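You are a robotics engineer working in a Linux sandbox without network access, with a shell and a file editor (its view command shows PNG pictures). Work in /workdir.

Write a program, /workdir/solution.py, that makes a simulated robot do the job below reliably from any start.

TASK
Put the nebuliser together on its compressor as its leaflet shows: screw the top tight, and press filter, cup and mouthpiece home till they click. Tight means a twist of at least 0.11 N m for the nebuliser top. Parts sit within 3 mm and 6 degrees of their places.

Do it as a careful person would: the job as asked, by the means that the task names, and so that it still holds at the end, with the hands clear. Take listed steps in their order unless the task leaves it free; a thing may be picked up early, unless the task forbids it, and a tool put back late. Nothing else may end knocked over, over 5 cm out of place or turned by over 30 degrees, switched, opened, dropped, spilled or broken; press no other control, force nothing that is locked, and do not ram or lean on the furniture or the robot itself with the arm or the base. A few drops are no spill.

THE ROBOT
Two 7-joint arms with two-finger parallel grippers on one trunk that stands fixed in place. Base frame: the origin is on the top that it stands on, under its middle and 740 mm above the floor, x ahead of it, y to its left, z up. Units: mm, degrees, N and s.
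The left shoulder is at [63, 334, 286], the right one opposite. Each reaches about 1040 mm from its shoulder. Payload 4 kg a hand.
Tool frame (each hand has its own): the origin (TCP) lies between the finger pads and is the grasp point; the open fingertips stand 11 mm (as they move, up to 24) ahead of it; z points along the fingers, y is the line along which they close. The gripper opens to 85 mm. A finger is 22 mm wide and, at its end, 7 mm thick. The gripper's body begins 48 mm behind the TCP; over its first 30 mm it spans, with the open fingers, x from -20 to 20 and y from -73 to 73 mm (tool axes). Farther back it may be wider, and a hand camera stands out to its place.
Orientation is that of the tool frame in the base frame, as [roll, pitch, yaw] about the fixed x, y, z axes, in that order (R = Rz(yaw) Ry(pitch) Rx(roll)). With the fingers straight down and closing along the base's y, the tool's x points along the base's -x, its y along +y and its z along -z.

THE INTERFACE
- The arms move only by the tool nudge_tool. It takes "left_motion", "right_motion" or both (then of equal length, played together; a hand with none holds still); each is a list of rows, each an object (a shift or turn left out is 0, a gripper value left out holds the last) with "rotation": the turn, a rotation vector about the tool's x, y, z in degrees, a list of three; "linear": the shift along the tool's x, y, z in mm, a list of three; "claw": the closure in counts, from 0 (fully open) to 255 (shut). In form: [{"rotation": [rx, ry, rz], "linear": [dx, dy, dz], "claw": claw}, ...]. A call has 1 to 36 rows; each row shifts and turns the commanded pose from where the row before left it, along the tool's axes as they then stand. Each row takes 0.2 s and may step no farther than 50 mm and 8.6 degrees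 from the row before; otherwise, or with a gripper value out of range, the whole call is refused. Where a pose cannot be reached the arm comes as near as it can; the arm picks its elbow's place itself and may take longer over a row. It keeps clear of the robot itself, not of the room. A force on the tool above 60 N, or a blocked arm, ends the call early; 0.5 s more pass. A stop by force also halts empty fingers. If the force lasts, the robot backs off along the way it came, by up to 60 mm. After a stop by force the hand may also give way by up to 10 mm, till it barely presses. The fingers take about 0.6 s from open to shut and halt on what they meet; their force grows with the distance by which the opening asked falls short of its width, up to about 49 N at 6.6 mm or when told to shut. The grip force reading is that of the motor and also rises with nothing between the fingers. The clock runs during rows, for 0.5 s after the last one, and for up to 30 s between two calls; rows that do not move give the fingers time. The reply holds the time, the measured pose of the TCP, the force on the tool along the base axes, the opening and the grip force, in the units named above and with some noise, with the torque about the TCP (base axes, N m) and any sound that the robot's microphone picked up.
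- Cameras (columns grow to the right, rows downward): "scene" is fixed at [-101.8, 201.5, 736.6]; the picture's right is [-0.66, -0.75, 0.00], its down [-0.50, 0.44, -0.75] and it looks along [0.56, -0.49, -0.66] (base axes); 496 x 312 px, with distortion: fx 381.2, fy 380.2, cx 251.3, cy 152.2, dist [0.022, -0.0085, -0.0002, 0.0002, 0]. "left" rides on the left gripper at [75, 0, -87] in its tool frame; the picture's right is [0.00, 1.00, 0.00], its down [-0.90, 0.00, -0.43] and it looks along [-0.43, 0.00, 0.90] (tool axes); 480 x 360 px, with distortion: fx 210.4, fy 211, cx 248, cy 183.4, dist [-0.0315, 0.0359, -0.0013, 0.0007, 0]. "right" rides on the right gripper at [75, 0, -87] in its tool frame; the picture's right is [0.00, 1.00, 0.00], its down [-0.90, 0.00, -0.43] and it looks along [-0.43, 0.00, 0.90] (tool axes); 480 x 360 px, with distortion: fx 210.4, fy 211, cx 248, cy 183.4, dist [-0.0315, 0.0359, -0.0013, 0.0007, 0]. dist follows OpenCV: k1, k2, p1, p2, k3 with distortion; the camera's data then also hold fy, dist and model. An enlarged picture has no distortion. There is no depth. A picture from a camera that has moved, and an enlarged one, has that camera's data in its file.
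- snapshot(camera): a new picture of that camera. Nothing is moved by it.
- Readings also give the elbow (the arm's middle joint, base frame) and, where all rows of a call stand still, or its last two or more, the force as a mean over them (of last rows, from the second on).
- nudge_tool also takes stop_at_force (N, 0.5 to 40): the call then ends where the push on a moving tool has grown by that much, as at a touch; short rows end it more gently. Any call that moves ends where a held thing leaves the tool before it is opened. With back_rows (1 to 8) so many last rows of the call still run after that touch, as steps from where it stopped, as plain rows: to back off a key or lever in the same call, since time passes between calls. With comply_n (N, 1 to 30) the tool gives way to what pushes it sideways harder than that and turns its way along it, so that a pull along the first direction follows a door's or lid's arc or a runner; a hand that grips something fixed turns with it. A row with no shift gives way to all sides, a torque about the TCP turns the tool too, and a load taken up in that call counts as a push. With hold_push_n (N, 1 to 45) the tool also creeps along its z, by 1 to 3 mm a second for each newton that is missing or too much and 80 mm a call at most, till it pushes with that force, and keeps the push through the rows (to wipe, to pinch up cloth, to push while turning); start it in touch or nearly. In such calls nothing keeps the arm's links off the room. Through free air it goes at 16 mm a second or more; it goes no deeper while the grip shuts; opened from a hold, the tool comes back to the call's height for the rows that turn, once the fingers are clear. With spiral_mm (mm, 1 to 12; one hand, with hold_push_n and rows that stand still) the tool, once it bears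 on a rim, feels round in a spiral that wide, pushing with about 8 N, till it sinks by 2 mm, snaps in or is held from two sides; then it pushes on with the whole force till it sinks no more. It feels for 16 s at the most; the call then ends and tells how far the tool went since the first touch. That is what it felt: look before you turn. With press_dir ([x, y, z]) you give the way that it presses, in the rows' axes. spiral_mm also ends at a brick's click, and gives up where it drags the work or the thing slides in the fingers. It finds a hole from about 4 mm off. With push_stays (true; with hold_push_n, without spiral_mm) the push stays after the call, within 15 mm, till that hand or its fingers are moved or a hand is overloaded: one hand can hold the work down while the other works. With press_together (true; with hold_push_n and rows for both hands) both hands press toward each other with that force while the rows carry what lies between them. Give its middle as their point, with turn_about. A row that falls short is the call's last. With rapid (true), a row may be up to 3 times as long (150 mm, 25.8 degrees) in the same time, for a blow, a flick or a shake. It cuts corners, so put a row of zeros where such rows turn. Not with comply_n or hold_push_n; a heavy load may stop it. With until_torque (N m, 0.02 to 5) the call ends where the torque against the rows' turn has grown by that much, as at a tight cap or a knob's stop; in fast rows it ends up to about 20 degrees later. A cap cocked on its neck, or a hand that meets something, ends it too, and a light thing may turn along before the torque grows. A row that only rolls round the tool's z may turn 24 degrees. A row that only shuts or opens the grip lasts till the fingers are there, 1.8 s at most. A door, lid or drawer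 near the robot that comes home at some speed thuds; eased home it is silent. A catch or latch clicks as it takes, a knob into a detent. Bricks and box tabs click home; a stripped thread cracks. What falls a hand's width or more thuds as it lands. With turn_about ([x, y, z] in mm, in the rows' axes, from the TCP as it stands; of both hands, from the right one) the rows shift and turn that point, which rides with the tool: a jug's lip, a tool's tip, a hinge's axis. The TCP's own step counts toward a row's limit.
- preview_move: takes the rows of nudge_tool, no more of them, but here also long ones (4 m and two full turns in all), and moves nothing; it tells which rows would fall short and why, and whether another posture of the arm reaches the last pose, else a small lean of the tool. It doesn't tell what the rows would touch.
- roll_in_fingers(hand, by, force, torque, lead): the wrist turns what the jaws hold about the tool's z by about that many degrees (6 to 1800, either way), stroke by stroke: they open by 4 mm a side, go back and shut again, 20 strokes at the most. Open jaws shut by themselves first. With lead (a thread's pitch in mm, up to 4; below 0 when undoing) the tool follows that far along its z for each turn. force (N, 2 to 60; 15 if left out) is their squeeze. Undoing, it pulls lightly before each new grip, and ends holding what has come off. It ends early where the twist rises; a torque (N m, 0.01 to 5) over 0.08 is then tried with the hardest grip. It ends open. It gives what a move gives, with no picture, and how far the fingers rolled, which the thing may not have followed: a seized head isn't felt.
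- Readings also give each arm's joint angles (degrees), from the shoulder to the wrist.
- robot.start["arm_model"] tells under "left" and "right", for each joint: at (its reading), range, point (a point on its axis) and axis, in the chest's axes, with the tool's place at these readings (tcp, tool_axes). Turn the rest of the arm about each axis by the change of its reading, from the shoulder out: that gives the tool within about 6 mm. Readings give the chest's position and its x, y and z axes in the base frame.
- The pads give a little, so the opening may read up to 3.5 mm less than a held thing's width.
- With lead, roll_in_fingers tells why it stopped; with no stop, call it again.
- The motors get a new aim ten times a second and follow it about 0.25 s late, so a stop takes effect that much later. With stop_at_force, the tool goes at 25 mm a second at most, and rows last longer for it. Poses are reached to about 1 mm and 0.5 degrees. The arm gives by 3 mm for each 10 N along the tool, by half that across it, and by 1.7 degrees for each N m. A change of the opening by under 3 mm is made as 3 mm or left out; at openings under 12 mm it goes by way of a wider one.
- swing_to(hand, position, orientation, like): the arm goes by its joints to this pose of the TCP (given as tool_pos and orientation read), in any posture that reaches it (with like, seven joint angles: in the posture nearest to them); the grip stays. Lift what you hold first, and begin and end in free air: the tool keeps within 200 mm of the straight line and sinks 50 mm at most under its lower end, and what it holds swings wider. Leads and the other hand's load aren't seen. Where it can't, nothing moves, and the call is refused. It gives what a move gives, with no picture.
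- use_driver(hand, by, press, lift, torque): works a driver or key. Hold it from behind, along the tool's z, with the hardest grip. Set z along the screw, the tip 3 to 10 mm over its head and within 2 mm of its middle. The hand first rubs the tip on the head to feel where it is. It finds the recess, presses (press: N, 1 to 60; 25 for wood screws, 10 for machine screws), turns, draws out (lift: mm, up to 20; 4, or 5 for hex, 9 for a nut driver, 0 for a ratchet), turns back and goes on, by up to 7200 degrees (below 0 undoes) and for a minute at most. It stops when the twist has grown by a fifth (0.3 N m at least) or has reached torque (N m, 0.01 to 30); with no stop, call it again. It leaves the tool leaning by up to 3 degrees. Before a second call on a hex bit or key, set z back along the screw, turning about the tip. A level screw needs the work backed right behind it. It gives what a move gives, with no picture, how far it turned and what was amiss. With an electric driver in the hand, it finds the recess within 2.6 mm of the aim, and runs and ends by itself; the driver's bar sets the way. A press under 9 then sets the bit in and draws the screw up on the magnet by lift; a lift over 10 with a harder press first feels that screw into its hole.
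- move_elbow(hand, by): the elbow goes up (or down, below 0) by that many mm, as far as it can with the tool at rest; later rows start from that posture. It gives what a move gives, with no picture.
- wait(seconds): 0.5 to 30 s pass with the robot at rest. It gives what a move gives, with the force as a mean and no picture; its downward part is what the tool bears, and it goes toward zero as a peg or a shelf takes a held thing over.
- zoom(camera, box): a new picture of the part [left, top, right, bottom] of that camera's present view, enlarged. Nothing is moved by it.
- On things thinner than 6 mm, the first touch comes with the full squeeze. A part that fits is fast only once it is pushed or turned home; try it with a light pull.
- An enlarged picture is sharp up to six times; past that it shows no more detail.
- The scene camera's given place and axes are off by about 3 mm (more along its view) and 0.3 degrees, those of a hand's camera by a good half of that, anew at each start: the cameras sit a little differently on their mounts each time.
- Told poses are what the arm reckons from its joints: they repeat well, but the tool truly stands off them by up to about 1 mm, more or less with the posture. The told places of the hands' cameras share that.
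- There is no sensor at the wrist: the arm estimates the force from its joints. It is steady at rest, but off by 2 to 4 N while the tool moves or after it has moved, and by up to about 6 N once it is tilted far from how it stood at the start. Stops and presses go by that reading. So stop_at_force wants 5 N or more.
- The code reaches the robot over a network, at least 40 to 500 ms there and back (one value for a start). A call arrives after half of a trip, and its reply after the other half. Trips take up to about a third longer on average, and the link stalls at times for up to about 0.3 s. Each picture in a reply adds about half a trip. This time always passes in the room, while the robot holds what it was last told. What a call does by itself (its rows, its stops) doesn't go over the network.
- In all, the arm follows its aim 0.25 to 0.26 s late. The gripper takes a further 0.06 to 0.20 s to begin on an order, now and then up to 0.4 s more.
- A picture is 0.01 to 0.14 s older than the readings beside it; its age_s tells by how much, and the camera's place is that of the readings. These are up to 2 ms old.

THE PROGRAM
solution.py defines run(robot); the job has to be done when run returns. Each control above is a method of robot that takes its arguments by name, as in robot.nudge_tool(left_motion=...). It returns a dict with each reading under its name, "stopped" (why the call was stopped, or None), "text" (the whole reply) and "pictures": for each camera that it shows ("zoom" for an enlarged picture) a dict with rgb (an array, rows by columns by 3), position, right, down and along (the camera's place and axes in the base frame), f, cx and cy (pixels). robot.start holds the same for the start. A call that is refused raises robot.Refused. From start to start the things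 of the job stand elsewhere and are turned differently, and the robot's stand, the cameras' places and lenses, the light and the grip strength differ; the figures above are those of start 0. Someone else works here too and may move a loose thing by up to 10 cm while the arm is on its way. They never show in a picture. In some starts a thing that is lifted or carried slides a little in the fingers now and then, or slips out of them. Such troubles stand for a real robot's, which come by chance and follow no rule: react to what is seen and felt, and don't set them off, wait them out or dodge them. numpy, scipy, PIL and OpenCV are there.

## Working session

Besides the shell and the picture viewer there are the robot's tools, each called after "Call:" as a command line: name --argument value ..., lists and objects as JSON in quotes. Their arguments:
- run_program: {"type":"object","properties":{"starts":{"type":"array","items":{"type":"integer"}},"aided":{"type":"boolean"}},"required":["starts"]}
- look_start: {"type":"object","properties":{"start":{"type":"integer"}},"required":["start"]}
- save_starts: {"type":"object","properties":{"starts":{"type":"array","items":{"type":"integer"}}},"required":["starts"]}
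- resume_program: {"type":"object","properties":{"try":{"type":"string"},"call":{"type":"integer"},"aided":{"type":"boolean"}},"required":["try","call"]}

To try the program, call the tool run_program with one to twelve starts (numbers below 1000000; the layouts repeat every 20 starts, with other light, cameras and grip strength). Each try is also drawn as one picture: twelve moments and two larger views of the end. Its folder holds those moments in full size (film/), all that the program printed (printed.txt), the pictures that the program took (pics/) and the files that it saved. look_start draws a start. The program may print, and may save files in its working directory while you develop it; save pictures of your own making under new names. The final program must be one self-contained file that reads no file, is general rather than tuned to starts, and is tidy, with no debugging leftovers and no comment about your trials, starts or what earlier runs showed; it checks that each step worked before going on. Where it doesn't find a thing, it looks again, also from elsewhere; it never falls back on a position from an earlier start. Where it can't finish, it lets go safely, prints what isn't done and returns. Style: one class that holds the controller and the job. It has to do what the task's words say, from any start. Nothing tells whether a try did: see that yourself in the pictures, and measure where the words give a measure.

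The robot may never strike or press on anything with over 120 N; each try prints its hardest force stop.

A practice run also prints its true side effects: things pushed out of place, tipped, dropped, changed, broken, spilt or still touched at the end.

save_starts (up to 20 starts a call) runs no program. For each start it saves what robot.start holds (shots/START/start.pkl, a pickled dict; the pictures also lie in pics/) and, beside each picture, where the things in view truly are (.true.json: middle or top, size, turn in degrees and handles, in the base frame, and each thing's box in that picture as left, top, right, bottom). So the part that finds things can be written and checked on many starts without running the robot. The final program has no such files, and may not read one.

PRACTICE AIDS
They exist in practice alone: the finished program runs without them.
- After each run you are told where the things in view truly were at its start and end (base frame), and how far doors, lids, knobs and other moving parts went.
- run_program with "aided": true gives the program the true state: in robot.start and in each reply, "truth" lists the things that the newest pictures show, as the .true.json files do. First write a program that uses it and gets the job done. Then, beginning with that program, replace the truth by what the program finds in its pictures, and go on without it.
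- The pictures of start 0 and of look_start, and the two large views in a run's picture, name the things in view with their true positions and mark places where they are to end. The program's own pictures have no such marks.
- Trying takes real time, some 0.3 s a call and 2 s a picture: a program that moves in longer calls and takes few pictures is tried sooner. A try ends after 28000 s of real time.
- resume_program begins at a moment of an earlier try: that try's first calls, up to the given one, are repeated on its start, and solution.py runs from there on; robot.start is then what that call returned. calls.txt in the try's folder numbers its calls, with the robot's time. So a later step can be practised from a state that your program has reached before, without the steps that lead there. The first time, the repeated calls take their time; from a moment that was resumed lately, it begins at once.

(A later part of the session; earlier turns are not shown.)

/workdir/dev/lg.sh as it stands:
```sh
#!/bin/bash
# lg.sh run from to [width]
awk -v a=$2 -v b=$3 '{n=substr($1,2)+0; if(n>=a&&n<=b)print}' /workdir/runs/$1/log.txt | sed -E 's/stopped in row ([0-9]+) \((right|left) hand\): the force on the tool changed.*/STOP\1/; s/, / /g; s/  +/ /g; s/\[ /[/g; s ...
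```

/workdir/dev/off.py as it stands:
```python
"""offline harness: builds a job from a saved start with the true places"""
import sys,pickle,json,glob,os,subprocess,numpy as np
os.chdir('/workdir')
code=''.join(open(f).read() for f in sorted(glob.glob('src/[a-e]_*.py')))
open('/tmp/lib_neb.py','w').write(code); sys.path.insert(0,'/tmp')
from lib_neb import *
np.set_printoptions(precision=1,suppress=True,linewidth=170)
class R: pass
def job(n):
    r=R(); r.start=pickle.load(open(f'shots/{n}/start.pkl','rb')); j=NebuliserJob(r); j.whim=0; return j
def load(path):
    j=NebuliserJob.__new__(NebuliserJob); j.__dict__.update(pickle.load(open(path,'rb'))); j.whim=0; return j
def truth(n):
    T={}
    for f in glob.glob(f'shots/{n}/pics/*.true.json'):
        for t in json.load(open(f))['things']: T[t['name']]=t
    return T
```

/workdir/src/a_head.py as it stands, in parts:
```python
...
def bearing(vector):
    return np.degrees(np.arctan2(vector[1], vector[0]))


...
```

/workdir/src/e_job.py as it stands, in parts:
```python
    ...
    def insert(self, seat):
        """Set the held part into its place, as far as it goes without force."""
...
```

```bash
cd /workdir && ls runs | tail -12; ls runs/023_start1 | head -30; dev/lg.sh 023_start1 70 160 210
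```

```text
016_start8
017_start8
018_start8
019_start8
020_start8
021_start8
022_start0
022_start8
023_start1
023_start2
023_start3
023_start8
calls.txt
film
film.png
hold036.pkl
hold039.pkl
hold042.pkl
hold076.pkl
hold081.pkl
hold100.pkl
hold102.pkl
hold124.pkl
hold128.pkl
hold131.pkl
hold142.pkl
hold145.pkl
hold156.pkl
hold159.pkl
hold192.pkl
hold194.pkl
hold215.pkl
hold219.pkl
hold222.pkl
hold242.pkl
hold245.pkl
hold265.pkl
hold269.pkl
hold272.pkl
hold343.pkl
hold345.pkl
hold365.pkl
[70] FIT confirm cup q0.80 [162.1 -101.4 20.1] gap 0.3 [0. 0.1 -0. ] [-0. -0.1 -0.5] err [-0.4 0.2 0.5] tilt 91/90
[71] nudge stop [143.6 -67.1 32.8] [-179.9 -1.2 -62.2] F [0.5 0.8 1.3] Tz 0.12 w 50.9 0.1 
[72] FIT confirm cup q0.84 [162.2 -101.6 20. ] gap 0.7 [-0. -0.2 -0.2] [-0. 0.3 0.9] err [-0.4 -0. 0.4] tilt 91/90
[73] nudge [143.7 -66.9 33.0] [-179.9 -1.2 -62.2] F [0.5 0.8 1.4] Tz 0.11 w 38.1 42.9 
[74] FIT confirm cup q0.86 [162.1 -101.7 20. ] gap 0.3 [-0.1 -0.1 -0.1] [0. 0.1 0.2] err [-0.5 -0.1 0.4] tilt 91/90
[75] nudge [143.6 -66.0 67.9] [-179.9 -1.2 -62.2] F [0.5 0.5 -1.2] Tz 0.02 w 38.1 43.1 
[76] FIT check_hold cup q0.78 [161.9 -100.4 55. ] gap 0.6 [-0.1 0.4 -0. ] [0.1 -0.1 -1. ] err [-0.7 0.2 0.3] tilt 91/90 olderr [-0.6 -0.2 0.3] 91
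[76] >> lay_down
[76] >> stopover
[76] -> [435. -314. 19.] tilt 90 cpu 1.4
[77] swing [143.9 -65.8 170.1] [-179.9 -1.2 -62.2] F [0.9 0.1 -0.5] Tz -0.12 w 38.1 43.2 
[78] swing [319.7 -148.7 171.0] [179.4 -0.1 -1.0] F [-0.4 1.6 0.5] Tz 0.07 w 38.1 43.4 
[79] swing [415.2 -348.0 169.9] [179.6 -0.2 59.5] F [0.4 1.8 -0.3] Tz 0.02 w 37.6 42.3 
[80] swing [415.1 -347.4 67.5] [179.6 -0.2 59.6] F [-0.9 1.2 0.8] Tz 0.17 w 37.6 41.7 
[81] FIT check_hold cup q0.89 [434.8 -313.8 54.3] gap 2.5 [-0.3 0. 0.7] [-0.5 -0.4 4.2] err [0.1 -0.7 -0.5] tilt 90/88 olderr [0.4 -0.8 -1.2] 90
[82] nudge stop [416.3 -346.9 51.3] [-177.1 -0.5 60.0] F [0.7 0.6 0.1] Tz -0.05 w 31.2 0.4 ['STOP3
[82] !! the hand met something on its way
[82] >> back_off
[83] nudge [419.8 -349.6 120.3] [-177.1 -0.6 60.0] F [0.0 0.2 -1.0] Tz -0.07 w 30.1 0.1 
[83] >> advance cup
[83] >> survey compressor cup
[84] swing [399.8 -199.8 320.0] [-179.9 0.0 0.2] F [1.1 0.8 0.1] Tz 0.01 w 30.1 0.0 
[86] FIT confirm top q0.90 [182.7 -185.1 -0. ] gap 1.9 [-1.1 -1.6 -0. ] [0. 0. -0.] err [-0.3 0.9 -0.5] tilt 0/0
[87] FIT confirm compressor q0.89 [356.2 -195.7 0. ] gap 0.3 [-0.2 -0. 0. ] [-0. -0. -0.] err [0.2 0.3 0. ] tilt 0/0
[88] ID cup q0.46 [340.2 48.9 30. ] tilt 0
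[89] ID cup q0.93 [424.4 -341. 19. ] tilt 90
[89] >> best_grasp cup
[89] -> lean 40 w 38 cpu 0.2 [-38. 46. -0. 130. -78. 41. -6.]
[89] >> pick cup
[90] nudge [399.9 -200.0 319.7] [-179.9 0.1 0.2] F [1.2 0.8 0.0] Tz -0.01 w 50.9 0.0 
[91] swing [393.1 -395.2 82.5] [179.9 40.0 -120.1] F [1.1 1.8 0.0] Tz 0.35 w 50.9 0.2 
[92] FIT confirm cup q0.88 [440.2 -314.7 19.2] gap 1.4 [0.8 0.2 -0. ] [-0. 0.2 -1.7] err [-0.3 0.1 0.1] tilt 90/90
[93] nudge stop [404.7 -375.5 56.6] [179.9 40.0 -120.0] F [0.4 -0.2 -0.1] Tz 0.34 w 50.9 0.1 
[94] FIT confirm cup q0.91 [440.4 -314.9 19.2] gap 0.5 [0.1 -0.1 0. ] [0. -0.3 1. ] err [-0.2 0.1 0.1] tilt 90/90
[95] nudge stop [415.4 -355.8 29.2] [179.8 40.0 -120.5] F [0.1 0.4 1.1] Tz 0.2 w 50.9 0.2 
[96] FIT confirm cup q0.81 [440.2 -314.8 19.3] gap 0.5 [-0. -0. 0.1] [-0. 0.3 1.1] err [-0.3 0.1 0.2] tilt 90/90
[97] nudge [415.5 -356.0 29.4] [179.9 40.0 -120.4] F [0.0 0.4 1.3] Tz 0.19 w 38.1 42.9 
[98] FIT confirm cup q0.80 [439.9 -314.5 19.2] gap 0.9 [-0.4 0.4 -0. ] [0. -0.1 -1. ] err [0.4 0.4 0.1] tilt 90/90
[99] nudge [404.4 -375.7 56.1] [179.9 40.0 -120.4] F [1.5 0.7 0.5] Tz 0.25 w 38.1 43.3 
[100] FIT check_hold cup q0.79 [428.5 -334.4 46. ] gap 0.5 [-0.3 -0.2 0.1] [-0. -0.1 0.2] err [-0.1 -0.4 -0.1] tilt 90/90 olderr [0.3 -0.3 -0.2] 90
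[100] >> lay_down
[100] >> stopover
[100] -> [435. -314. 19.] tilt 90 cpu 0.8
[101] swing [411.1 -355.5 64.2] [-179.3 39.9 -119.9] F [0.6 -0.3 0.2] Tz 0.2 w 38.1 43.2 
[102] FIT check_hold cup q0.75 [435.3 -313.4 54.7] gap 1.2 [-0.2 0.6 0.3] [1. 0.2 -0.4] err [-0.2 0.4 0.1] tilt 91/90 olderr [0.1 -0.1 -0.1] 90
[103] nudge stop [410.8 -355.7 37.1] [-179.3 39.9 -120.0] F [-0.1 1.2 1.0] Tz 0.17 w 38.1 43.2 
[104] nudge stop [411.0 -355.5 29.2] [-179.3 40.0 -119.9] F [0.1 -0.1 1.3] Tz 0.24 w 38.1 43.1 ['STOP9
[105] nudge [411.1 -355.5 29.2] [-179.3 40.0 -119.9] F [0.3 0.0 0.9] Tz 0.29 w 50.9 0.0 
[106] nudge [387.1 -394.7 82.8] [-179.3 39.9 -119.9] F [0.1 1.8 -1.0] Tz 0.15 w 50.9 0.1 
[107] FIT confirm cup q0.88 [438.5 -316.3 19. ] gap 8.3 [3.4 -2.3 0. ] [-0. -0.1 -12.7] err [-0.1 0.6 0. ] tilt 90/90
[107] >> advance cup
[107] >> survey compressor cup
[108] swing [400.2 -199.9 320.0] [180.0 0.0 0.0] F [-0.3 0.7 -0.4] Tz 0.02 w 50.9 0.1 
[110] FIT confirm top q0.91 [182.6 -185.3 -0. ] gap 0.2 [-0. -0.2 -0. ] [0. 0. 0.] err [-0.4 0.7 -0.5] tilt 0/0
[111] FIT confirm compressor q0.88 [356.2 -195.9 0. ] gap 0.2 [-0.1 -0.2 -0. ] [-0. -0. 0.] err [0.2 0.1 0. ] tilt 0/0
[112] FIT confirm cup q0.92 [437.7 -316.7 18.9] gap 0.9 [-0.8 -0.3 -0. ] [0. -0.1 0.3] err [-0.9 0.3 -0.1] tilt 90/90
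[112] >> best_grasp cup
[112] -> lean 42 w 38 cpu 0.1 [-37. 48. -0. 118. -54. 49. 141.]
[112] >> pick cup
[113] nudge [400.1 -199.8 319.8] [-179.9 0.0 0.0] F [-0.4 0.6 -0.1] Tz 0.0 w 50.9 0.0 
[114] swing [416.6 -290.3 188.2] [-155.0 -4.1 32.3] F [0.4 0.3 0.4] Tz 0.2 w 50.9 0.0 
[115] swing [405.2 -404.7 85.8] [-160.6 -38.2 47.4] F [1.4 0.6 1.5] Tz 0.37 w 50.9 0.1 
[116] FIT confirm cup q0.85 [438.4 -316.8 18.9] gap 1.5 [0.8 -0.2 -0. ] [-0. 0.1 2. ] err [-0.1 0.1 -0.1] tilt 90/90
[117] nudge stop [411.0 -382.7 59.2] [-160.7 -38.2 47.4] F [1.3 0.0 0.8] Tz 0.31 w 50.9 0.0 
[118] FIT confirm cup q0.81 [438.2 -317.2 18.9] gap 0.5 [-0.2 -0.4 -0. ] [0. -0. -0.1] err [-0.4 -0.3 -0. ] tilt 90/90
[119] nudge stop [416.6 -359.6 33.6] [-160.7 -38.2 47.4] F [-0.2 0.5 1.1] Tz 0.23 w 50.9 0.0 
[120] FIT confirm cup q0.81 [438.4 -317. 18.9] gap 1.2 [0.4 0.2 -0.1] [-0.1 0.3 -2.1] err [0. -0.1 -0.1] tilt 90/90
[121] nudge [416.5 -359.8 33.8] [-160.7 -38.2 47.4] F [-0.2 0.6 1.3] Tz 0.24 w 38.1 42.8 
[122] FIT confirm cup q0.73 [437.4 -316.3 18.8] gap 1.6 [-1.1 0.7 -0.1] [0. -0.2 0.7] err [-0.1 -0.4 -0.2] tilt 90/90
[123] nudge [411.6 -383.0 59.2] [-160.7 -38.2 47.4] F [0.6 0.8 -0.7] Tz 0.23 w 38.1 42.6 
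[124] FIT check_hold cup q0.82 [432.2 -339.1 43.2] gap 1.7 [-0.5 0.5 -1. ] [0. -0.4 -1.1] err [-0.5 -0.1 -0.8] tilt 90/90 olderr [0. -0.6 0.2] 90
[124] >> insert
[125] swing [411.4 -383.0 230.0] [-160.7 -38.4 47.5] F [0.7 0.6 -0.4] Tz 0.13 w 38.1 43.2 
[126] swing [329.2 -205.2 174.4] [179.1 50.0 87.0] F [0.8 -0.6 0.5] Tz -0.09 w 37.6 42.6 
[127] FIT confirm compressor q0.95 [356.5 -196.1 0.1] gap 0.6 [0.3 -0.2 0.1] [-0. -0. -0.2] err [0.5 -0. 0.1] tilt 0/0
[128] FIT check_hold cup q0.75 [329. -223.1 125.9] gap 2.7 [-0.4 -1.9 -0.4] [-1.3 -0.4 -0.6] err [-0.3 -0.5 -0.1] tilt 1/0 olderr [0. 1.4 0.2] 0
[129] nudge stop [329.4 -204.0 144.9] [179.9 48.5 87.9] F [1.5 2.0 1.1] Tz -0.02 w 37.6 42.6 
[130] FIT confirm compressor q0.92 [356.6 -195.9 0.1] gap 0.2 [0. 0.1 0.1] [0. -0. 0.1] err [0.6 0.1 0.1] tilt 0/0
[131] FIT check_hold cup q0.80 [328.8 -219.9 96.5] gap 1.4 [-0. 0.5 0.6] [0.5 0.1 2. ] err [-0.2 -0.2 0.5] tilt 1/2 olderr [-0.2 -0.7 -0.1] 0
[132] nudge stop [329.7 -205.0 138.5] [179.7 49.3 87.6] F [0.9 -0.3 1.8] Tz -0.04 w 37.6 43.1 ['STOP7
[133] FIT confirm compressor q0.92 [356.6 -196.2 0.2] gap 0.3 [0. -0.3 0.2] [0. -0. 0.] err [0.6 -0.2 0.2] tilt 0/0
[134] nudge hold spir pres [330.7 -204.8 138.8] [-178.4 49.4 90.0] F [-0.2 0.4 1.1] Tz -0.16 w 37.6 42.7 ['the right tool went since the first touch: [0.7 0.4 0.4]' 'stopped in row 3 (right hand): it sank and b
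[135] nudge [330.6 -204.8 156.8] [-178.5 49.4 89.9] F [0.3 1.3 -0.2] Tz -0.03 w 37.6 42.1 
[135] !! the cup didn't go into its place
[135] >> back_off
[136] nudge [330.7 -204.9 192.2] [-178.5 49.4 89.9] F [0.3 1.3 0.4] Tz -0.11 w 37.6 42.5 
[136] >> advance cup
[136] >> survey compressor cup
[137] swing [400.5 -199.9 320.3] [180.0 0.2 0.0] F [1.2 0.2 -0.4] Tz -0.07 w 37.1 40.7 
[139] FIT confirm compressor q0.90 [356.5 -195.7 0. ] gap 0.6 [-0.1 0.5 0. ] [-0. 0. 0.1] err [0.5 0.3 0. ] tilt 0/0
[139] >> insert
[140] swing [329.8 -203.8 175.7] [-179.9 49.0 88.2] F [-0.2 1.9 0.2] Tz 0.09 w 36.8 39.7 
[141] FIT confirm compressor q0.95 [356.5 -195.9 0. ] gap 0.4 [-0. -0.1 0. ] [-0. -0. -0.2] err [0.5 0.1 0. ] tilt 0/0
[142] FIT check_hold cup q0.80 [328.9 -223.9 126.8] gap 4.5 [-0.2 -3.1 -0. ] [-0. 0.2 4.1] err [-0. -1.8 -0.2] tilt 0/1 olderr [0.2 1.3 -0.1] 0
[143] nudge stop [331.3 -201.3 145.0] [-179.9 48.6 84.2] F [-0.5 1.1 1.8] Tz 0.08 w 36.8 38.9 
[144] FIT confirm compressor q0.91 [356.5 -195.9 0.1] gap 0.2 [0. -0. 0.1] [0. 0. 0.1] err [0.5 0.1 0.1] tilt 0/0
[145] FIT check_hold cup q0.80 [328.7 -221. 96. ] gap 0.9 [-0.2 -0.1 -0. ] [0.2 0.1 2. ] err [-0.1 -2.1 -0. ] tilt 0/1 olderr [0.1 -2.1 -0. ] 0
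[146] nudge stop [331.2 -201.2 140.5] [-179.9 48.6 84.2] F [-0.2 0.9 2.0] Tz 0.05 w 36.8 38.9 ['STOP6
[147] FIT confirm compressor q0.90 [356.6 -196.1 0. ] gap 0.2 [0.1 -0.2 0. ] [0. 0. 0.] err [0.6 -0.1 0. ] tilt 0/0
[148] nudge hold spir pres [330.3 -204.0 138.9] [178.1 48.9 80.9] F [1.1 1.4 1.8] Tz 0.03 w 36.8 39.5 ['the right tool went since the first touch: [-0.8 -2.7 -1.7]' 'stopped in row 3 (right hand): it sank and b
[149] nudge [330.8 -203.7 157.3] [178.1 48.8 80.9] F [0.9 1.3 -0.2] Tz -0.09 w 36.8 39.6 
[149] !! the cup didn't go into its place
[149] >> back_off
[150] nudge [330.4 -204.3 192.2] [178.1 48.9 80.9] F [0.6 2.6 0.7] Tz -0.09 w 36.8 39.4 
[150] >> advance cup
[150] >> survey compressor cup
[151] swing [400.2 -199.9 320.1] [179.8 0.0 -0.1] F [0.2 0.7 -0.7] Tz -0.09 w 36.8 39.5 
[153] FIT confirm compressor q0.89 [356.2 -196. -0. ] gap 0.6 [-0.4 0.1 -0. ] [-0. 0. -0.2] err [0.2 -0. -0. ] tilt 0/0
[153] >> insert
[154] swing [331.2 -201.5 175.7] [179.7 48.7 83.6] F [0.4 0.8 1.4] Tz 0.06 w 36.8 39.4 
[155] FIT confirm compressor q0.92 [356.4 -196.4 0. ] gap 0.6 [0.2 -0.4 0. ] [-0. 0. -0.1] err [0.4 -0.4 0. ] tilt 0/0
[156] FIT check_hold cup q0.80 [329.1 -220.4 126.6] gap 1.5 [0.1 0.5 -0.1] [0.7 0.1 2.2] err [0.1 -1.8 -0.4] tilt 1/2 olderr [-0. -2.3 -0.3] 0
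[157] nudge stop [331.2 -201.3 145.0] [179.7 48.7 83.6] F [0.8 1.3 0.7] Tz 0.02 w 36.8 39.5 
[158] FIT confirm compressor q0.92 [356.7 -196.3 0.1] gap 0.3 [0.3 0.1 0.1] [0. 0. 0.] err [0.7 -0.3 0.1] tilt 0/0
[159] FIT check_hold cup q0.80 [329.1 -220.7 96.2] gap 0.7 [0.1 0.1 0.1] [0.5 0.1 1.4] err [0.1 -2. -0.9] tilt 0/2 olderr [-0. -2.1 -1. ] 0
[160] nudge stop [331.3 -201.1 140.3] [179.7 48.7 83.6] F [0.7 1.3 0.8] Tz -0.01 w 36.8 39.2 ['STOP6
```

View /workdir/start0/pics/000_scene.png

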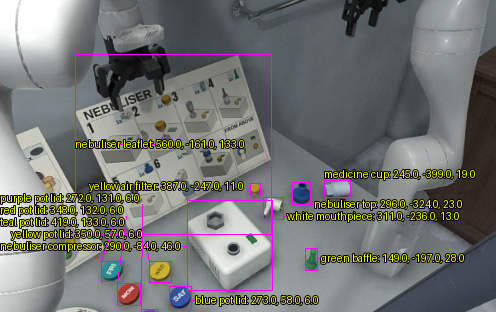

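```bash
cd /workdir && ls runs/023_start1/m1[2-6]*; cat dev/mont.py; python3 dev/mont.py a 3 0 1 runs/023_start1/m128* runs/023_start1/m131* runs/023_start1/m133* runs/023_start1/m142* runs/023_start1/m145* runs/023_start1/m159*; dev/lg.sh 023_start1 160 178 260
```

```text
runs/023_start1/m120_cup_co81.jpg
runs/023_start1/m122_cup_co73.jpg
runs/023_start1/m124_cup_ch82.jpg
runs/023_start1/m127_comp_co95.jpg
runs/023_start1/m128_cup_ch75.jpg
runs/023_start1/m130_comp_co92.jpg
runs/023_start1/m131_cup_ch80.jpg
runs/023_start1/m133_comp_co92.jpg
runs/023_start1/m139_comp_co90.jpg
runs/023_start1/m141_comp_co95.jpg
runs/023_start1/m142_cup_ch80.jpg
runs/023_start1/m144_comp_co91.jpg
runs/023_start1/m145_cup_ch80.jpg
runs/023_start1/m147_comp_co90.jpg
runs/023_start1/m153_comp_co89.jpg
runs/023_start1/m155_comp_co92.jpg
runs/023_start1/m156_cup_ch80.jpg
runs/023_start1/m158_comp_co92.jpg
runs/023_start1/m159_cup_ch80.jpg
runs/023_start1/m161_comp_co91.jpg
runs/023_start1/m166_comp_co91.jpg
runs/023_start1/m167_cup_in93.jpg
import sys
from PIL import Image, ImageDraw
def mont(files,out,cols=3,rot=False,scale=1):
    ims=[Image.open(f).convert('RGB') for f in files]
    if rot: ims=[i.rotate(180) for i in ims]
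    if scale!=1: ims=[i.resize((int(i.width*scale),int(i.height*scale)),Image.LANCZOS) for i in ims]
    w=max(i.width for i in ims);h=max(i.height for i in ims)
    W=Image.new('RGB',(w*min(cols,len(ims)),h*((len(ims)+cols-1)//cols)))
    for k,(i,f) in enumerate(zip(ims,files)):
        ImageDraw.Draw(i).text((2,2),'/'.join(x for x in f.split('/')[-3:] if x!='pics'),fill=(255,255,0))
        W.paste(i,(w*(k%cols),h*(k//cols)))
    W.save(out)
if __name__=='__main__':
    a=sys.argv[1:]
    mont(a[4:],a[0],int(a[1]),a[2]=='1',float(a[3]))
[160] nudge stop [331.3 -201.1 140.3] [179.7 48.7 83.6] F [0.7 1.3 0.8] Tz -0.01 w 36.8 39.2 ['STOP6
[161] FIT confirm compressor q0.91 [356.5 -196.2 0. ] gap 0.3 [-0.2 0.2 0. ] [0. 0. 0.] err [0.5 -0.1 0. ] tilt 0/0
[162] nudge hold spir pres [332.6 -202.7 127.2] [178.9 51.5 78.5] F [-0.5 0.7 2.5] Tz 0.13 w 36.8 39.4 ['the right tool went since the first touch: [1.3 -1.9 -13.2]' 'stopped in row 3 (right hand): it sank and bears again or is held from two sides; the command
[163] nudge [332.6 -202.7 127.1] [178.9 51.5 78.5] F [-0.2 1.3 0.5] Tz 0.13 w 49.6 0.0 
[164] nudge [341.7 -149.3 170.7] [178.9 51.5 78.5] F [0.0 1.0 1.0] Tz 0.13 w 49.6 0.1 
[164] >> press cup
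[165] swing [328.6 -220.8 230.0] [179.8 0.1 22.0] F [0.5 -0.1 -0.4] Tz -0.03 w 49.9 0.1 
[166] FIT confirm compressor q0.91 [356.4 -196.4 -0. ] gap 0.4 [-0.1 -0.3 -0. ] [-0. 0. 0.1] err [0.4 -0.4 -0. ] tilt 0/0
[167] FIT inspect cup q0.93 [329. -221.2 79.9] gap 0.6 [-0. -0.1 0.5] [0. 0.1 0.2] err [0. -0.2 0.9] tilt 0/0
[168] nudge [328.7 -220.8 229.8] [-179.8 -0.1 22.1] F [0.7 0.1 0.1] Tz -0.02 w 28.0 0.0 
[169] nudge stop [328.8 -221.0 165.3] [-179.8 -0.1 22.1] F [0.4 0.0 0.8] Tz 0.15 w 27.5 0.0 
[170] FIT confirm compressor q0.91 [356.3 -196.3 0. ] gap 0.2 [-0. 0.2 0. ] [0. 0. -0.] err [0.4 -0.3 0. ] tilt 0/0
[171] nudge [329.3 -220.8 160.9] [-179.8 -0.1 22.1] F [0.9 0.0 4.1] Tz 0.18 w 28.0 0.4 
[172] nudge [329.8 -221.0 160.7] [-179.7 -0.2 22.1] F [-1.0 0.9 10.9] Tz 0.18 w 28.0 0.7 
[173] nudge [329.9 -220.6 160.6] [-179.9 -0.2 22.1] F [-1.3 -1.2 18.6] Tz 0.18 w 28.5 2.0 
[174] nudge [329.7 -221.0 159.6] [-179.9 -0.3 22.1] F [-2.4 -1.7 23.8] Tz 0.14 w 28.5 2.6 ['heard: snap']
[175] nudge [329.2 -221.2 164.1] [-179.8 -0.1 22.1] F [1.2 0.1 -0.4] Tz -0.04 w 28.0 0.0 
[176] nudge [329.0 -221.5 229.5] [-179.8 -0.1 22.1] F [1.0 1.6 -0.6] Tz -0.11 w 28.0 0.0 
[177] FIT inspect cup q0.90 [329. -221.1 78.7] gap 1.1 [0. -0.1 0.6] [0. 0. -2.4] err [0. -0.1 0.7] tilt 0/0
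[177] >> advance baffle
[177] >> survey compressor baffle
[178] swing [400.2 -200.5 319.7] [180.0 0.0 0.3] F [0.3 1.1 -0.3] Tz -0.1 w 28.0 0.0 Traceback (most recent call last):
    format = EXTENSION[ext]
             ~~~~~~~~~^^^^^
KeyError: ''

The above exception was the direct cause of the following exception:

Traceback (most recent call last):
  File "/workdir/dev/mont.py", line 15, in <module>
    mont(a[4:],a[0],int(a[1]),a[2]=='1',float(a[3]))
    ~~~~^^^^^^^^^^^^^^^^^^^^^^^^^^^^^^^^^^^^^^^^^^^^
  File "/workdir/dev/mont.py", line 12, in mont
    W.save(out)
    ~~~~~~^^^^^
ValueError: unknown file extension: 
```

```bash
cd /workdir && python3 dev/mont.py view/a.png 3 0 1 runs/023_start1/m128* runs/023_start1/m131* runs/023_start1/m133* runs/023_start1/m142* runs/023_start1/m145* runs/023_start1/m159*
```

```text
(no output)
```

View /workdir/view/a.png

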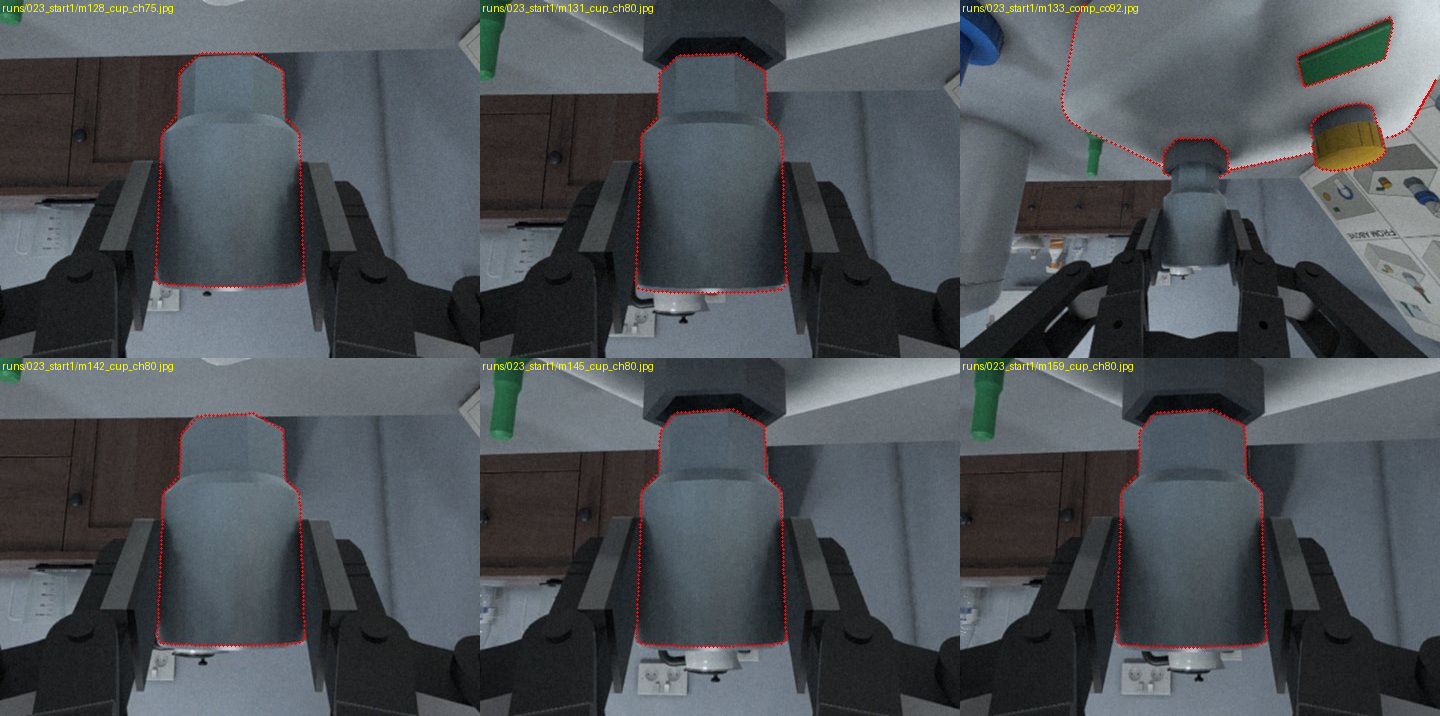

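```bash
cd /workdir && cat > dev/th.py <<'E'
import sys; sys.path.insert(0,'/workdir/dev')
from off import *
for f in sorted(glob.glob('runs/023_start*/hold*.pkl')):
    d=pickle.load(open(f,'rb')); t=d['t']
    if d['name']!=sys.argv[1] or not t: continue
    P=d['tool']@d['hold']
    if t['tilt']<20: print(f[9:],f"w {d['width']}",'true yaw',t['yaw'],'tilt',t['tilt'],'old yaw',round(bearing(P[:3,0]),1), 'diff',round((bearing(P[:3,0])-t['yaw']+15)%30-15,1),'closing dir in part',round((bearing(d['tool'][:3,1])-t['yaw'])%30,1))
print(t)
E
python3 dev/th.py cup
```

```text
start1/hold128.pkl w 37.6 true yaw 94.0 tilt 0 old yaw -0.1 diff -4.1 closing dir in part 23.7
start1/hold131.pkl w 37.6 true yaw 95.0 tilt 2 old yaw -0.4 diff -5.4 closing dir in part 23.0
start1/hold142.pkl w 36.8 true yaw 101.0 tilt 1 old yaw -0.2 diff -11.2 closing dir in part 17.1
start1/hold145.pkl w 36.8 true yaw 97.0 tilt 1 old yaw -0.1 diff -7.1 closing dir in part 17.1
start1/hold156.pkl w 36.8 true yaw 97.0 tilt 2 old yaw -0.4 diff -7.4 closing dir in part 16.8
start1/hold159.pkl w 36.8 true yaw 97.0 tilt 2 old yaw -0.4 diff -7.4 closing dir in part 16.8
start2/hold240.pkl w 36.8 true yaw -164.0 tilt 2 old yaw 109.4 diff 3.4 closing dir in part 15.2
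start2/hold243.pkl w 36.8 true yaw -163.0 tilt 0 old yaw 109.4 diff 2.4 closing dir in part 15.0
start3/hold082.pkl w 36.8 true yaw 61.0 tilt 0 old yaw -28.0 diff 1.0 closing dir in part 15.9
start3/hold085.pkl w 36.8 true yaw 59.0 tilt 1 old yaw -27.9 diff 3.1 closing dir in part 15.5
{'name': 'medicine cup', 'centre': [301.0, -201.0, 54.0], 'size': [38.0, 38.0, 58.0], 'yaw': 29.0, 'tilt': 90, 'foot_top_z': [31.0, 76.0]}
```

```bash
cd /workdir && python3 dev/th.py mouthpiece; python3 dev/th.py top | head -8;  python3 dev/th.py filter | head -8; for s in 2 3 8; do echo start $s; grep -E "check_hold (cup|mouth)|->|!!" runs/023_start$s/log.txt | sed -E 's/  +/ /g; s/\[ /[/g; s/ [0-9]+s\]/]/' | cut -c1-170 | head -44; done
```

```text
start1/hold369.pkl w 56.3 true yaw -1.0 tilt 0 old yaw 0.0 diff 1.0 closing dir in part 1.0
start1/hold390.pkl w 28.8 true yaw 2.0 tilt 0 old yaw -0.9 diff -2.9 closing dir in part 26.7
start1/hold394.pkl w 28.8 true yaw 32.0 tilt 0 old yaw 29.2 diff -2.8 closing dir in part 26.8
start1/hold397.pkl w 28.8 true yaw 32.0 tilt 0 old yaw 29.2 diff -2.8 closing dir in part 26.8
start2/hold419.pkl w 56.7 true yaw -89.0 tilt 0 old yaw -88.6 diff 0.4 closing dir in part 27.9
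start2/hold424.pkl w 56.5 true yaw 137.0 tilt 1 old yaw 139.7 diff 2.7 closing dir in part 0.2
start2/hold427.pkl w 56.5 true yaw 140.0 tilt 1 old yaw 139.4 diff -0.6 closing dir in part 29.7
{'name': 'medicine cup', 'centre': [301.0, -201.0, 54.0], 'size': [38.0, 38.0, 58.0], 'yaw': 29.0, 'tilt': 90, 'foot_top_z': [31.0, 76.0]}
start1/hold242.pkl w 44.5 true yaw 21.0 tilt 0 old yaw 0.0 diff 9.0 closing dir in part 8.8
start1/hold245.pkl w 44.5 true yaw 51.0 tilt 0 old yaw 29.8 diff 8.8 closing dir in part 8.7
start1/hold265.pkl w 44.8 true yaw 51.0 tilt 0 old yaw 30.0 diff 9.0 closing dir in part 23.8
start1/hold269.pkl w 44.8 true yaw 36.0 tilt 0 old yaw 14.7 diff 8.7 closing dir in part 23.5
start1/hold272.pkl w 44.8 true yaw 36.0 tilt 0 old yaw 14.7 diff 8.7 closing dir in part 23.5
start2/hold306.pkl w 44.7 true yaw 50.0 tilt 0 old yaw -0.0 diff 10.0 closing dir in part 25.2
start2/hold309.pkl w 44.7 true yaw 139.0 tilt 0 old yaw 89.9 diff 10.9 closing dir in part 26.1
start2/hold329.pkl w 44.1 true yaw 139.0 tilt 0 old yaw 90.0 diff 11.0 closing dir in part 10.8
start1/hold036.pkl w 26.4 true yaw -34.0 tilt 0 old yaw -0.0 diff 4.0 closing dir in part 4.0
start1/hold039.pkl w 26.4 true yaw -4.0 tilt 2 old yaw 29.9 diff 3.9 closing dir in part 3.9
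start1/hold042.pkl w 26.4 true yaw -4.0 tilt 2 old yaw 29.8 diff 3.8 closing dir in part 3.8
start2/hold038.pkl w 26.9 true yaw 117.0 tilt 0 old yaw -0.0 diff 3.0 closing dir in part 18.0
start2/hold042.pkl w 26.9 true yaw 166.0 tilt 4 old yaw 49.2 diff 3.2 closing dir in part 18.2
start2/hold045.pkl w 26.9 true yaw 152.0 tilt 4 old yaw 49.7 diff -12.3 closing dir in part 2.7
start3/hold035.pkl w 26.9 true yaw 110.0 tilt 0 old yaw 0.0 diff 10.0 closing dir in part 9.9
start3/hold039.pkl w 26.9 true yaw 142.0 tilt 4 old yaw 32.1 diff 10.1 closing dir in part 10.0
start 2
[27] -> lean 20 w 27 cpu 0.1 [-13. 35. -0. 133. -1. 32. -1.]
[71] -> lean 15 w 38 cpu 0.1 [63. 35. -0. 128. 11. 32. -78.]
[82] FIT check_hold cup q0.84 [166.4 -102.1 52.3] gap 0.8 [0.1 -0.5 -0. ] [-0.5 -0.2 0.7] err [-0.7 -1.3 -0.4] tilt 89/90 olderr [-0.8 -0.8 -0.4] 90
[82] -> [165. -106. 19.] tilt 90 cpu 1.5
[84] FIT check_hold cup q0.87 [164.5 -105.6 53.6] gap 0.8 [-0.1 0.3 -0.4] [-0.3 -0.2 0.1] err [-0.8 -0.6 -0.3] tilt 90/90 olderr [-0.6 -0.9 0.1] 90
[95] -> lean 40 w 38 cpu 0.1 [63. 53. -0. 97. -2. 70. -2.]
[106] FIT check_hold cup q0.82 [173.9 -84.7 46.6] gap 1.3 [-0.4 -0.7 -0.2] [0.9 -0.6 0.2] err [-0.3 -0.8 0.1] tilt 91/90 olderr [0.1 -0.1 0.3] 90
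[106] -> [165. -106. 19.] tilt 90 cpu 0.5
[108] FIT check_hold cup q0.87 [164.3 -107.1 54.3] gap 2.6 [-0.9 -1.6 -0.2] [1.5 -0.5 -1.3] err [-0.9 -1.1 0.6] tilt 91/90 olderr [-0. 0.4 0.7] 90
[119] -> lean 40 w 38 cpu 0.1 [63. 53. -0. 97. -2. 70. -2.]
[122] !! the cup is no longer where it was
[141] -> lean 30 w 58.0 cpu 0.1 [57. 42. -0. 122. -41. 40. -17.]
[152] FIT check_hold cup q0.71 [121.5 9. 50.4] gap 4.1 [-1. 0.2 -0.6] [0.5 0.5 8.6] err [0.5 -1. 0.5] tilt 92/90 olderr [1.5 -1.2 1.2] 92
[152] -> [134. -35. 19.] tilt 90 cpu 1.4
[153] !! the right arm was stopped on its way
[172] -> lean 45 w 38 cpu 0.2 [44. 50. -0. 121. -39. 52. -8.]
[183] FIT check_hold cup q0.91 [121.8 -68.5 82.9] gap 1.3 [-0.9 0. -0.2] [0.2 -0.3 0.7] err [-1.3 -0.5 -0.1] tilt 180/180 olderr [-0.4 -0.6 0.1] 180
[183] -> [186. -5. 19.] tilt 90 cpu 0.5
[187] FIT check_hold cup q0.82 [186.9 -5.1 52.1] gap 2.7 [0.6 0. -0.2] [-2.5 3. 0.5] err [-0.2 -1.5 -1. ] tilt 86/87 olderr [-0.8 -1.5 -0.7] 90
[199] -> lean 10 w 38 cpu 0.1 [67. 35. -0. 122. -12. 31. -26.]
[210] FIT check_hold cup q0.90 [191.2 -1.5 54.1] gap 1.4 [0.1 -0.2 0.4] [0.9 -0.7 -1.6] err [-1. -0.9 0.5] tilt 91/90 olderr [-1.1 -0.8 0.1] 90
[210] -> [235. -66. 19.] tilt 90 cpu 1.2
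[212] FIT check_hold cup q0.89 [235.5 -65.8 54.4] gap 0.9 [0.1 -0. 0.1] [0.7 -0.6 -1.1] err [-0.1 0.2 -0.1] tilt 91/90 olderr [-0.2 0.2 -0.2] 90
[223] -> lean 45 w 38 cpu 0.1 [85. 56. -0. 96. 26. 70. -163.]
[235] FIT check_hold cup q0.80 [223.4 -44.7 42.5] gap 4.4 [0.7 -0.7 -2.4] [1.7 -2.2 1.6] err [1. -0.6 -1.9] tilt 93/91 olderr [0.3 0.1 0.4] 90
[240] FIT check_hold cup q0.89 [391.4 -179.5 127.4] gap 2.4 [-0.6 0.7 0.6] [-1.1 1.9 -0.8] err [1.6 -2.7 0.4] tilt 2/2 olderr [2.1 -3.4 -0.2] 0
[243] FIT check_hold cup q0.88 [391.1 -180.4 95.2] gap 1.1 [-0.2 0.1 -0.5] [0.5 -0.6 -1. ] err [1.6 -2.6 0.2] tilt 1/0 olderr [1.7 -2.7 0.7] 0
[268] -> lean 0 w 12 cpu 2.3 [54. 32. -0. 115. 0. 32. 6.]
[295] -> lean 20 w 45 cpu 0.1 [11. 35. -0. 142. -22. 23. -4.]
[306] -> [180. -80. 0.] tilt 0 cpu 0.9
[318] -> lean 0 w 45 cpu 1.8 [64. 32. -0. 138. 0. 10. -4.]
[384] -> lean 40 w 56 cpu 0.0 [15. 50. -0. 108. 26. 59. 9.]
[395] FIT check_hold mouthpiece q0.67 [365.5 -381.1 32.8] gap 14.2 [4.3 3.8 -1.5] [-0.4 20.1 1. ] err [-0. 0.8 -1.7] tilt 70/90 olderr [-4.4 -3.1 0.4] 90
[395] -> [408. -340. 0.] tilt 0 cpu 0.4
[398] FIT check_hold mouthpiece q0.65 [407.6 -349.6 36.3] gap 11.0 [-0.2 -2.2 0. ] [-1.3 -19.8 -2.5] err [-1.4 0.2 1.4] tilt 20/21 olderr [-1.1 2.8 1.2] 0
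[408] -> lean 0 w 56 cpu 0.1 [-2. 32. -0. 127. 0. 21. 91.]
[419] FIT check_hold mouthpiece q0.77 [408.4 -340.5 35.3] gap 1.1 [-0.1 0.3 0.6] [0.3 0.2 1. ] err [-1.3 -1.1 0.2] tilt 0/0 olderr [-1.2 -1.3 -0.3] 0
[424] FIT check_hold mouthpiece q0.75 [394.7 -181.9 203.8] gap 6.3 [3.2 -3. -0.8] [-0.2 -1.6 -2.7] err [-0.7 -0.3 0.8] tilt 2/1 olderr [-4. 2.8 1.6] 0
[427] FIT check_hold mouthpiece q0.72 [392.2 -179.7 174.4] gap 0.8 [0.4 -0.1 0.6] [-0. 0.1 0.2] err [0. -1.3 0.4] tilt 0/1 olderr [-0.4 -1.2 -0.2] 0
[444] !! the mouthpiece didn't click home
start 3
[24] -> lean 10 w 27 cpu 0.7 [-13. 32. -0. 135. 6. 22. 7.]
[66] -> lean 42 w 38 cpu 0.1 [62. 57. -0. 87. 16. 76. -143.]
[77] FIT check_hold cup q0.87 [304.9 -87.8 44.1] gap 2.2 [-0.2 -0.6 -1.5] [0.7 0.3 0.8] err [0.1 0.4 -1.2] tilt 91/90 olderr [0.3 1. 0.2] 90
[82] FIT check_hold cup q0.85 [385.2 -261.2 126.2] gap 2.7 [-0.1 -1.6 -0.3] [-0.9 -0.2 2.6] err [-0.8 -1.7 -0.8] tilt 1/0 olderr [-0.7 -0.1 -0.5] 0
[85] FIT check_hold cup q0.89 [386.1 -257.7 96.1] gap 1.9 [-0.1 0.7 0.1] [1.9 0.5 -0.9] err [-0.1 -0.6 0.1] tilt 2/1 olderr [-0. -1.2 0. ] 0
[107] -> lean 0 w 12 cpu 2.1 [58. 26. -0. 130. -0. 24. 2.]
[133] -> lean 10 w 45 cpu 0.8 [66. 34. -0. 132. -9. 24. -13.]
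[218] -> lean 34 w 36.0 cpu 0.0 [-9. 42. -0. 134. -10. 38. -1.]
[230] FIT check_hold mouthpiece q0.81 [217.8 -303.8 42.8] gap 1.0 [-0.2 0.7 -0. ] [-0.1 0.1 -1. ] err [-0.9 0.6 -0.4] tilt 90/90 olderr [-0.6 -0.1 -0.2] 90
[230] -> [200. -88. 14.] tilt 90 cpu 0.5
[234] FIT check_hold mouthpiece q0.74 [199.8 -90. 48.5] gap 15.0 [-0.1 -2. 2.2] [0.1 0.1 20.5] err [-0.3 -2.9 4.4] tilt 90/90 olderr [-0.2 -0.6 0.3] 90
[235] !! the hand met something on its way
[239] !! there is no room to lay the mouthpiece down
[242] !! there is no room to lay the mouthpiece down
[245] !! there is no room to lay the mouthpiece down
[248] !! there is no room to lay the mouthpiece down
[251] !! there is no room to lay the mouthpiece down
[254] !! there is no room to lay the mouthpiece down
[257] !! there is no room to lay the mouthpiece down
[260] !! there is no room to lay the mouthpiece down
[263] !! there is no room to lay the mouthpiece down
start 8
[29] -> lean 0 w 27 cpu 0.9 [48. 34. -0. 126. 0. 20. -18.]
[70] -> lean 39 w 38 cpu 0.1 [61. 47. -0. 119. 23. 51. 9.]
[81] FIT check_hold cup q0.83 [243.4 -214. 47.1] gap 3.2 [0.2 -1.6 -0.4] [1.4 -2.4 1.8] err [0.3 -1. 0.4] tilt 91/90 olderr [0.1 0.7 0.7] 89
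[81] -> [315. -226. 19.] tilt 90 cpu 0.6
[83] FIT check_hold cup q0.80 [314.9 -225.6 54. ] gap 0.5 [-0.4 -0.2 -0.1] [0.1 0.1 -0. ] err [0.3 -0.6 -0. ] tilt 90/89 olderr [0.7 -0.3 0.1] 90
[94] -> lean 40 w 38 cpu 0.1 [67. 46. -0. 126. 46. 45. 9.]
[105] FIT check_hold cup q0.87 [305. -204.4 45.9] gap 1.1 [-0.2 0.1 0.2] [-0. -0. 2.8] err [-0.6 0.7 -0.1] tilt 90/90 olderr [-0.4 0.6 -0.3] 90
[105] -> [315. -226. 19.] tilt 90 cpu 0.5
[107] FIT check_hold cup q0.83 [315.5 -227.5 54.3] gap 2.2 [0.7 -1.2 -0.4] [0.5 -1.5 0.2] err [1.1 -0.3 -0.4] tilt 91/90 olderr [0.4 0.9 -0. ] 90
[118] -> lean 40 w 38 cpu 0.1 [68. 46. -0. 127. 46. 45. 8.]
[129] FIT check_hold cup q0.89 [301. -206.6 46.1] gap 0.9 [0.3 -0.4 -0.2] [-0. 0. 1.7] err [-0.4 0.6 0.1] tilt 90/90 olderr [-0.7 1. 0.3] 90
[129] -> [315. -226. 19.] tilt 90 cpu 0.6
[131] FIT check_hold cup q0.83 [316.1 -227.4 54.6] gap 2.0 [1. -0.8 0.1] [0.8 -1.3 -0.5] err [0.5 -0.3 -0.1] tilt 91/90 olderr [-0.5 0.6 -0.2] 90
[142] -> lean 40 w 38 cpu 0.1 [67. 46. -0. 126. 47. 45. 9.]
[153] FIT check_hold cup q0.88 [307.4 -204.3 46.4] gap 1.2 [0. -0.9 -0. ] [0.2 -0.3 -1.3] err [-0.2 0.8 0.3] tilt 90/90 olderr [-0.2 1.7 0.3] 90
[153] -> [315. -226. 19.] tilt 90 cpu 0.5
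[155] FIT check_hold cup q0.84 [315.1 -226.8 53.9] gap 1.4 [0.3 -1.1 -0.2] [0.2 -0.5 -0.2] err [-0.4 0.3 0.8] tilt 90/90 olderr [-0.7 1.4 1. ] 90
[166] -> lean 40 w 38 cpu 0.1 [67. 46. -0. 127. 47. 45. 8.]
[177] FIT check_hold cup q0.88 [305.3 -206.5 46.2] gap 1.0 [0.5 -0.4 0.4] [-0.1 -0.5 0.8] err [-0.3 0.6 -0. ] tilt 90/91 olderr [-0.8 1. -0.5] 90
[177] -> [315. -226. 19.] tilt 90 cpu 0.6
[179] FIT check_hold cup q0.87 [314.6 -225.8 54.8] gap 0.5 [0.1 0.2 0.1] [-0.2 -0.6 -0.4] err [0.2 0.4 0.6] tilt 90/90 olderr [0.1 0.2 0.5] 90
[190] -> lean 40 w 38 cpu 0.1 [68. 46. -0. 128. 46. 44. 7.]
[201] FIT check_hold cup q0.89 [293.1 -212.1 46.1] gap 0.7 [0. -0.3 0.1] [-0.1 -0.5 0.8] err [0. 1.2 -0.2] tilt 90/90 olderr [-0. 1.6 -0.3] 90
[201] -> [315. -226. 19.] tilt 90 cpu 0.6
[203] FIT check_hold cup q0.83 [314.7 -226.2 54. ] gap 0.5 [0.1 0. 0.2] [-0.1 -0.6 -0. ] err [0.3 0.9 -0.2] tilt 90/90 olderr [0.2 0.9 -0.4] 90
[214] -> lean 40 w 38 cpu 0.1 [67. 46. -0. 126. 47. 45. 9.]
[225] FIT check_hold cup q0.88 [306.4 -204.6 45.8] gap 0.5 [0.4 -0.2 -0.1] [-0.1 0. 0.2] err [-0.1 0.5 -0.2] tilt 90/90 olderr [-0.4 0.7 -0.1] 90
[225] -> [315. -226. 19.] tilt 90 cpu 0.6
[227] FIT check_hold cup q0.87 [314.8 -225.8 53.7] gap 0.2 [0. 0.1 0.1] [-0. -0. 0.2] err [-0.7 0.4 -0.3] tilt 90/90 olderr [-0.7 0.2 -0.3] 90
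[238] -> lean 40 w 38 cpu 0.1 [67. 46. -0. 126. 46. 45. 9.]
[249] FIT check_hold cup q0.87 [305.4 -205.6 46.7] gap 0.6 [0.2 0.4 0.3] [-0. -0.1 0.1] err [0.1 0.6 0.7] tilt 90/90 olderr [-0.1 0.2 0.4] 90
[249] -> [315. -226. 19.] tilt 90 cpu 0.6
[251] FIT check_hold cup q0.83 [315.7 -226.1 54.7] gap 1.1 [0.5 -0.2 -0.1] [-0.5 -1.2 0.2] err [0.1 -0. 0.1] tilt 91/90 olderr [-0.4 0.2 0.2] 90
[262] -> lean 40 w 38 cpu 0.1 [68. 46. -0. 127. 47. 45. 8.]
[273] FIT check_hold cup q0.87 [302.9 -205.9 45.8] gap 0.7 [-0.3 -0. -0.1] [-0.1 0.1 1.1] err [-0.7 1.1 -0.2] tilt 90/90 olderr [-0.4 1.1 -0.1] 90
[273] -> [315. -226. 19.] tilt 90 cpu 0.6
[275] FIT check_hold cup q0.84 [315.3 -226.8 54.6] gap 1.7 [0.4 -0.7 -0.3] [-0.6 -1.4 -0.6] err [0.9 -0.6 0. ] tilt 91/90 olderr [0.5 0. 0.3] 90
[286] -> lean 40 w 38 cpu 0.1 [67. 46. -0. 126. 46. 45. 9.]
[297] FIT check_hold cup q0.84 [308.7 -204. 46.8] gap 1.9 [0.6 -1.1 0.1] [-1. -1.1 0.8] err [0.2 -0.9 0. ] tilt 92/90 olderr [-0.4 0.3 -0.1] 90
[297] -> [315. -226. 19.] tilt 90 cpu 0.6
[299] FIT check_hold cup q0.85 [315.6 -226.8 54.4] gap 1.7 [0.7 -0.9 0.1] [-1. -1.1 0.6] err [0.2 -0.7 -0.3] tilt 91/90 olderr [-0.5 0.2 -0.4] 90
```

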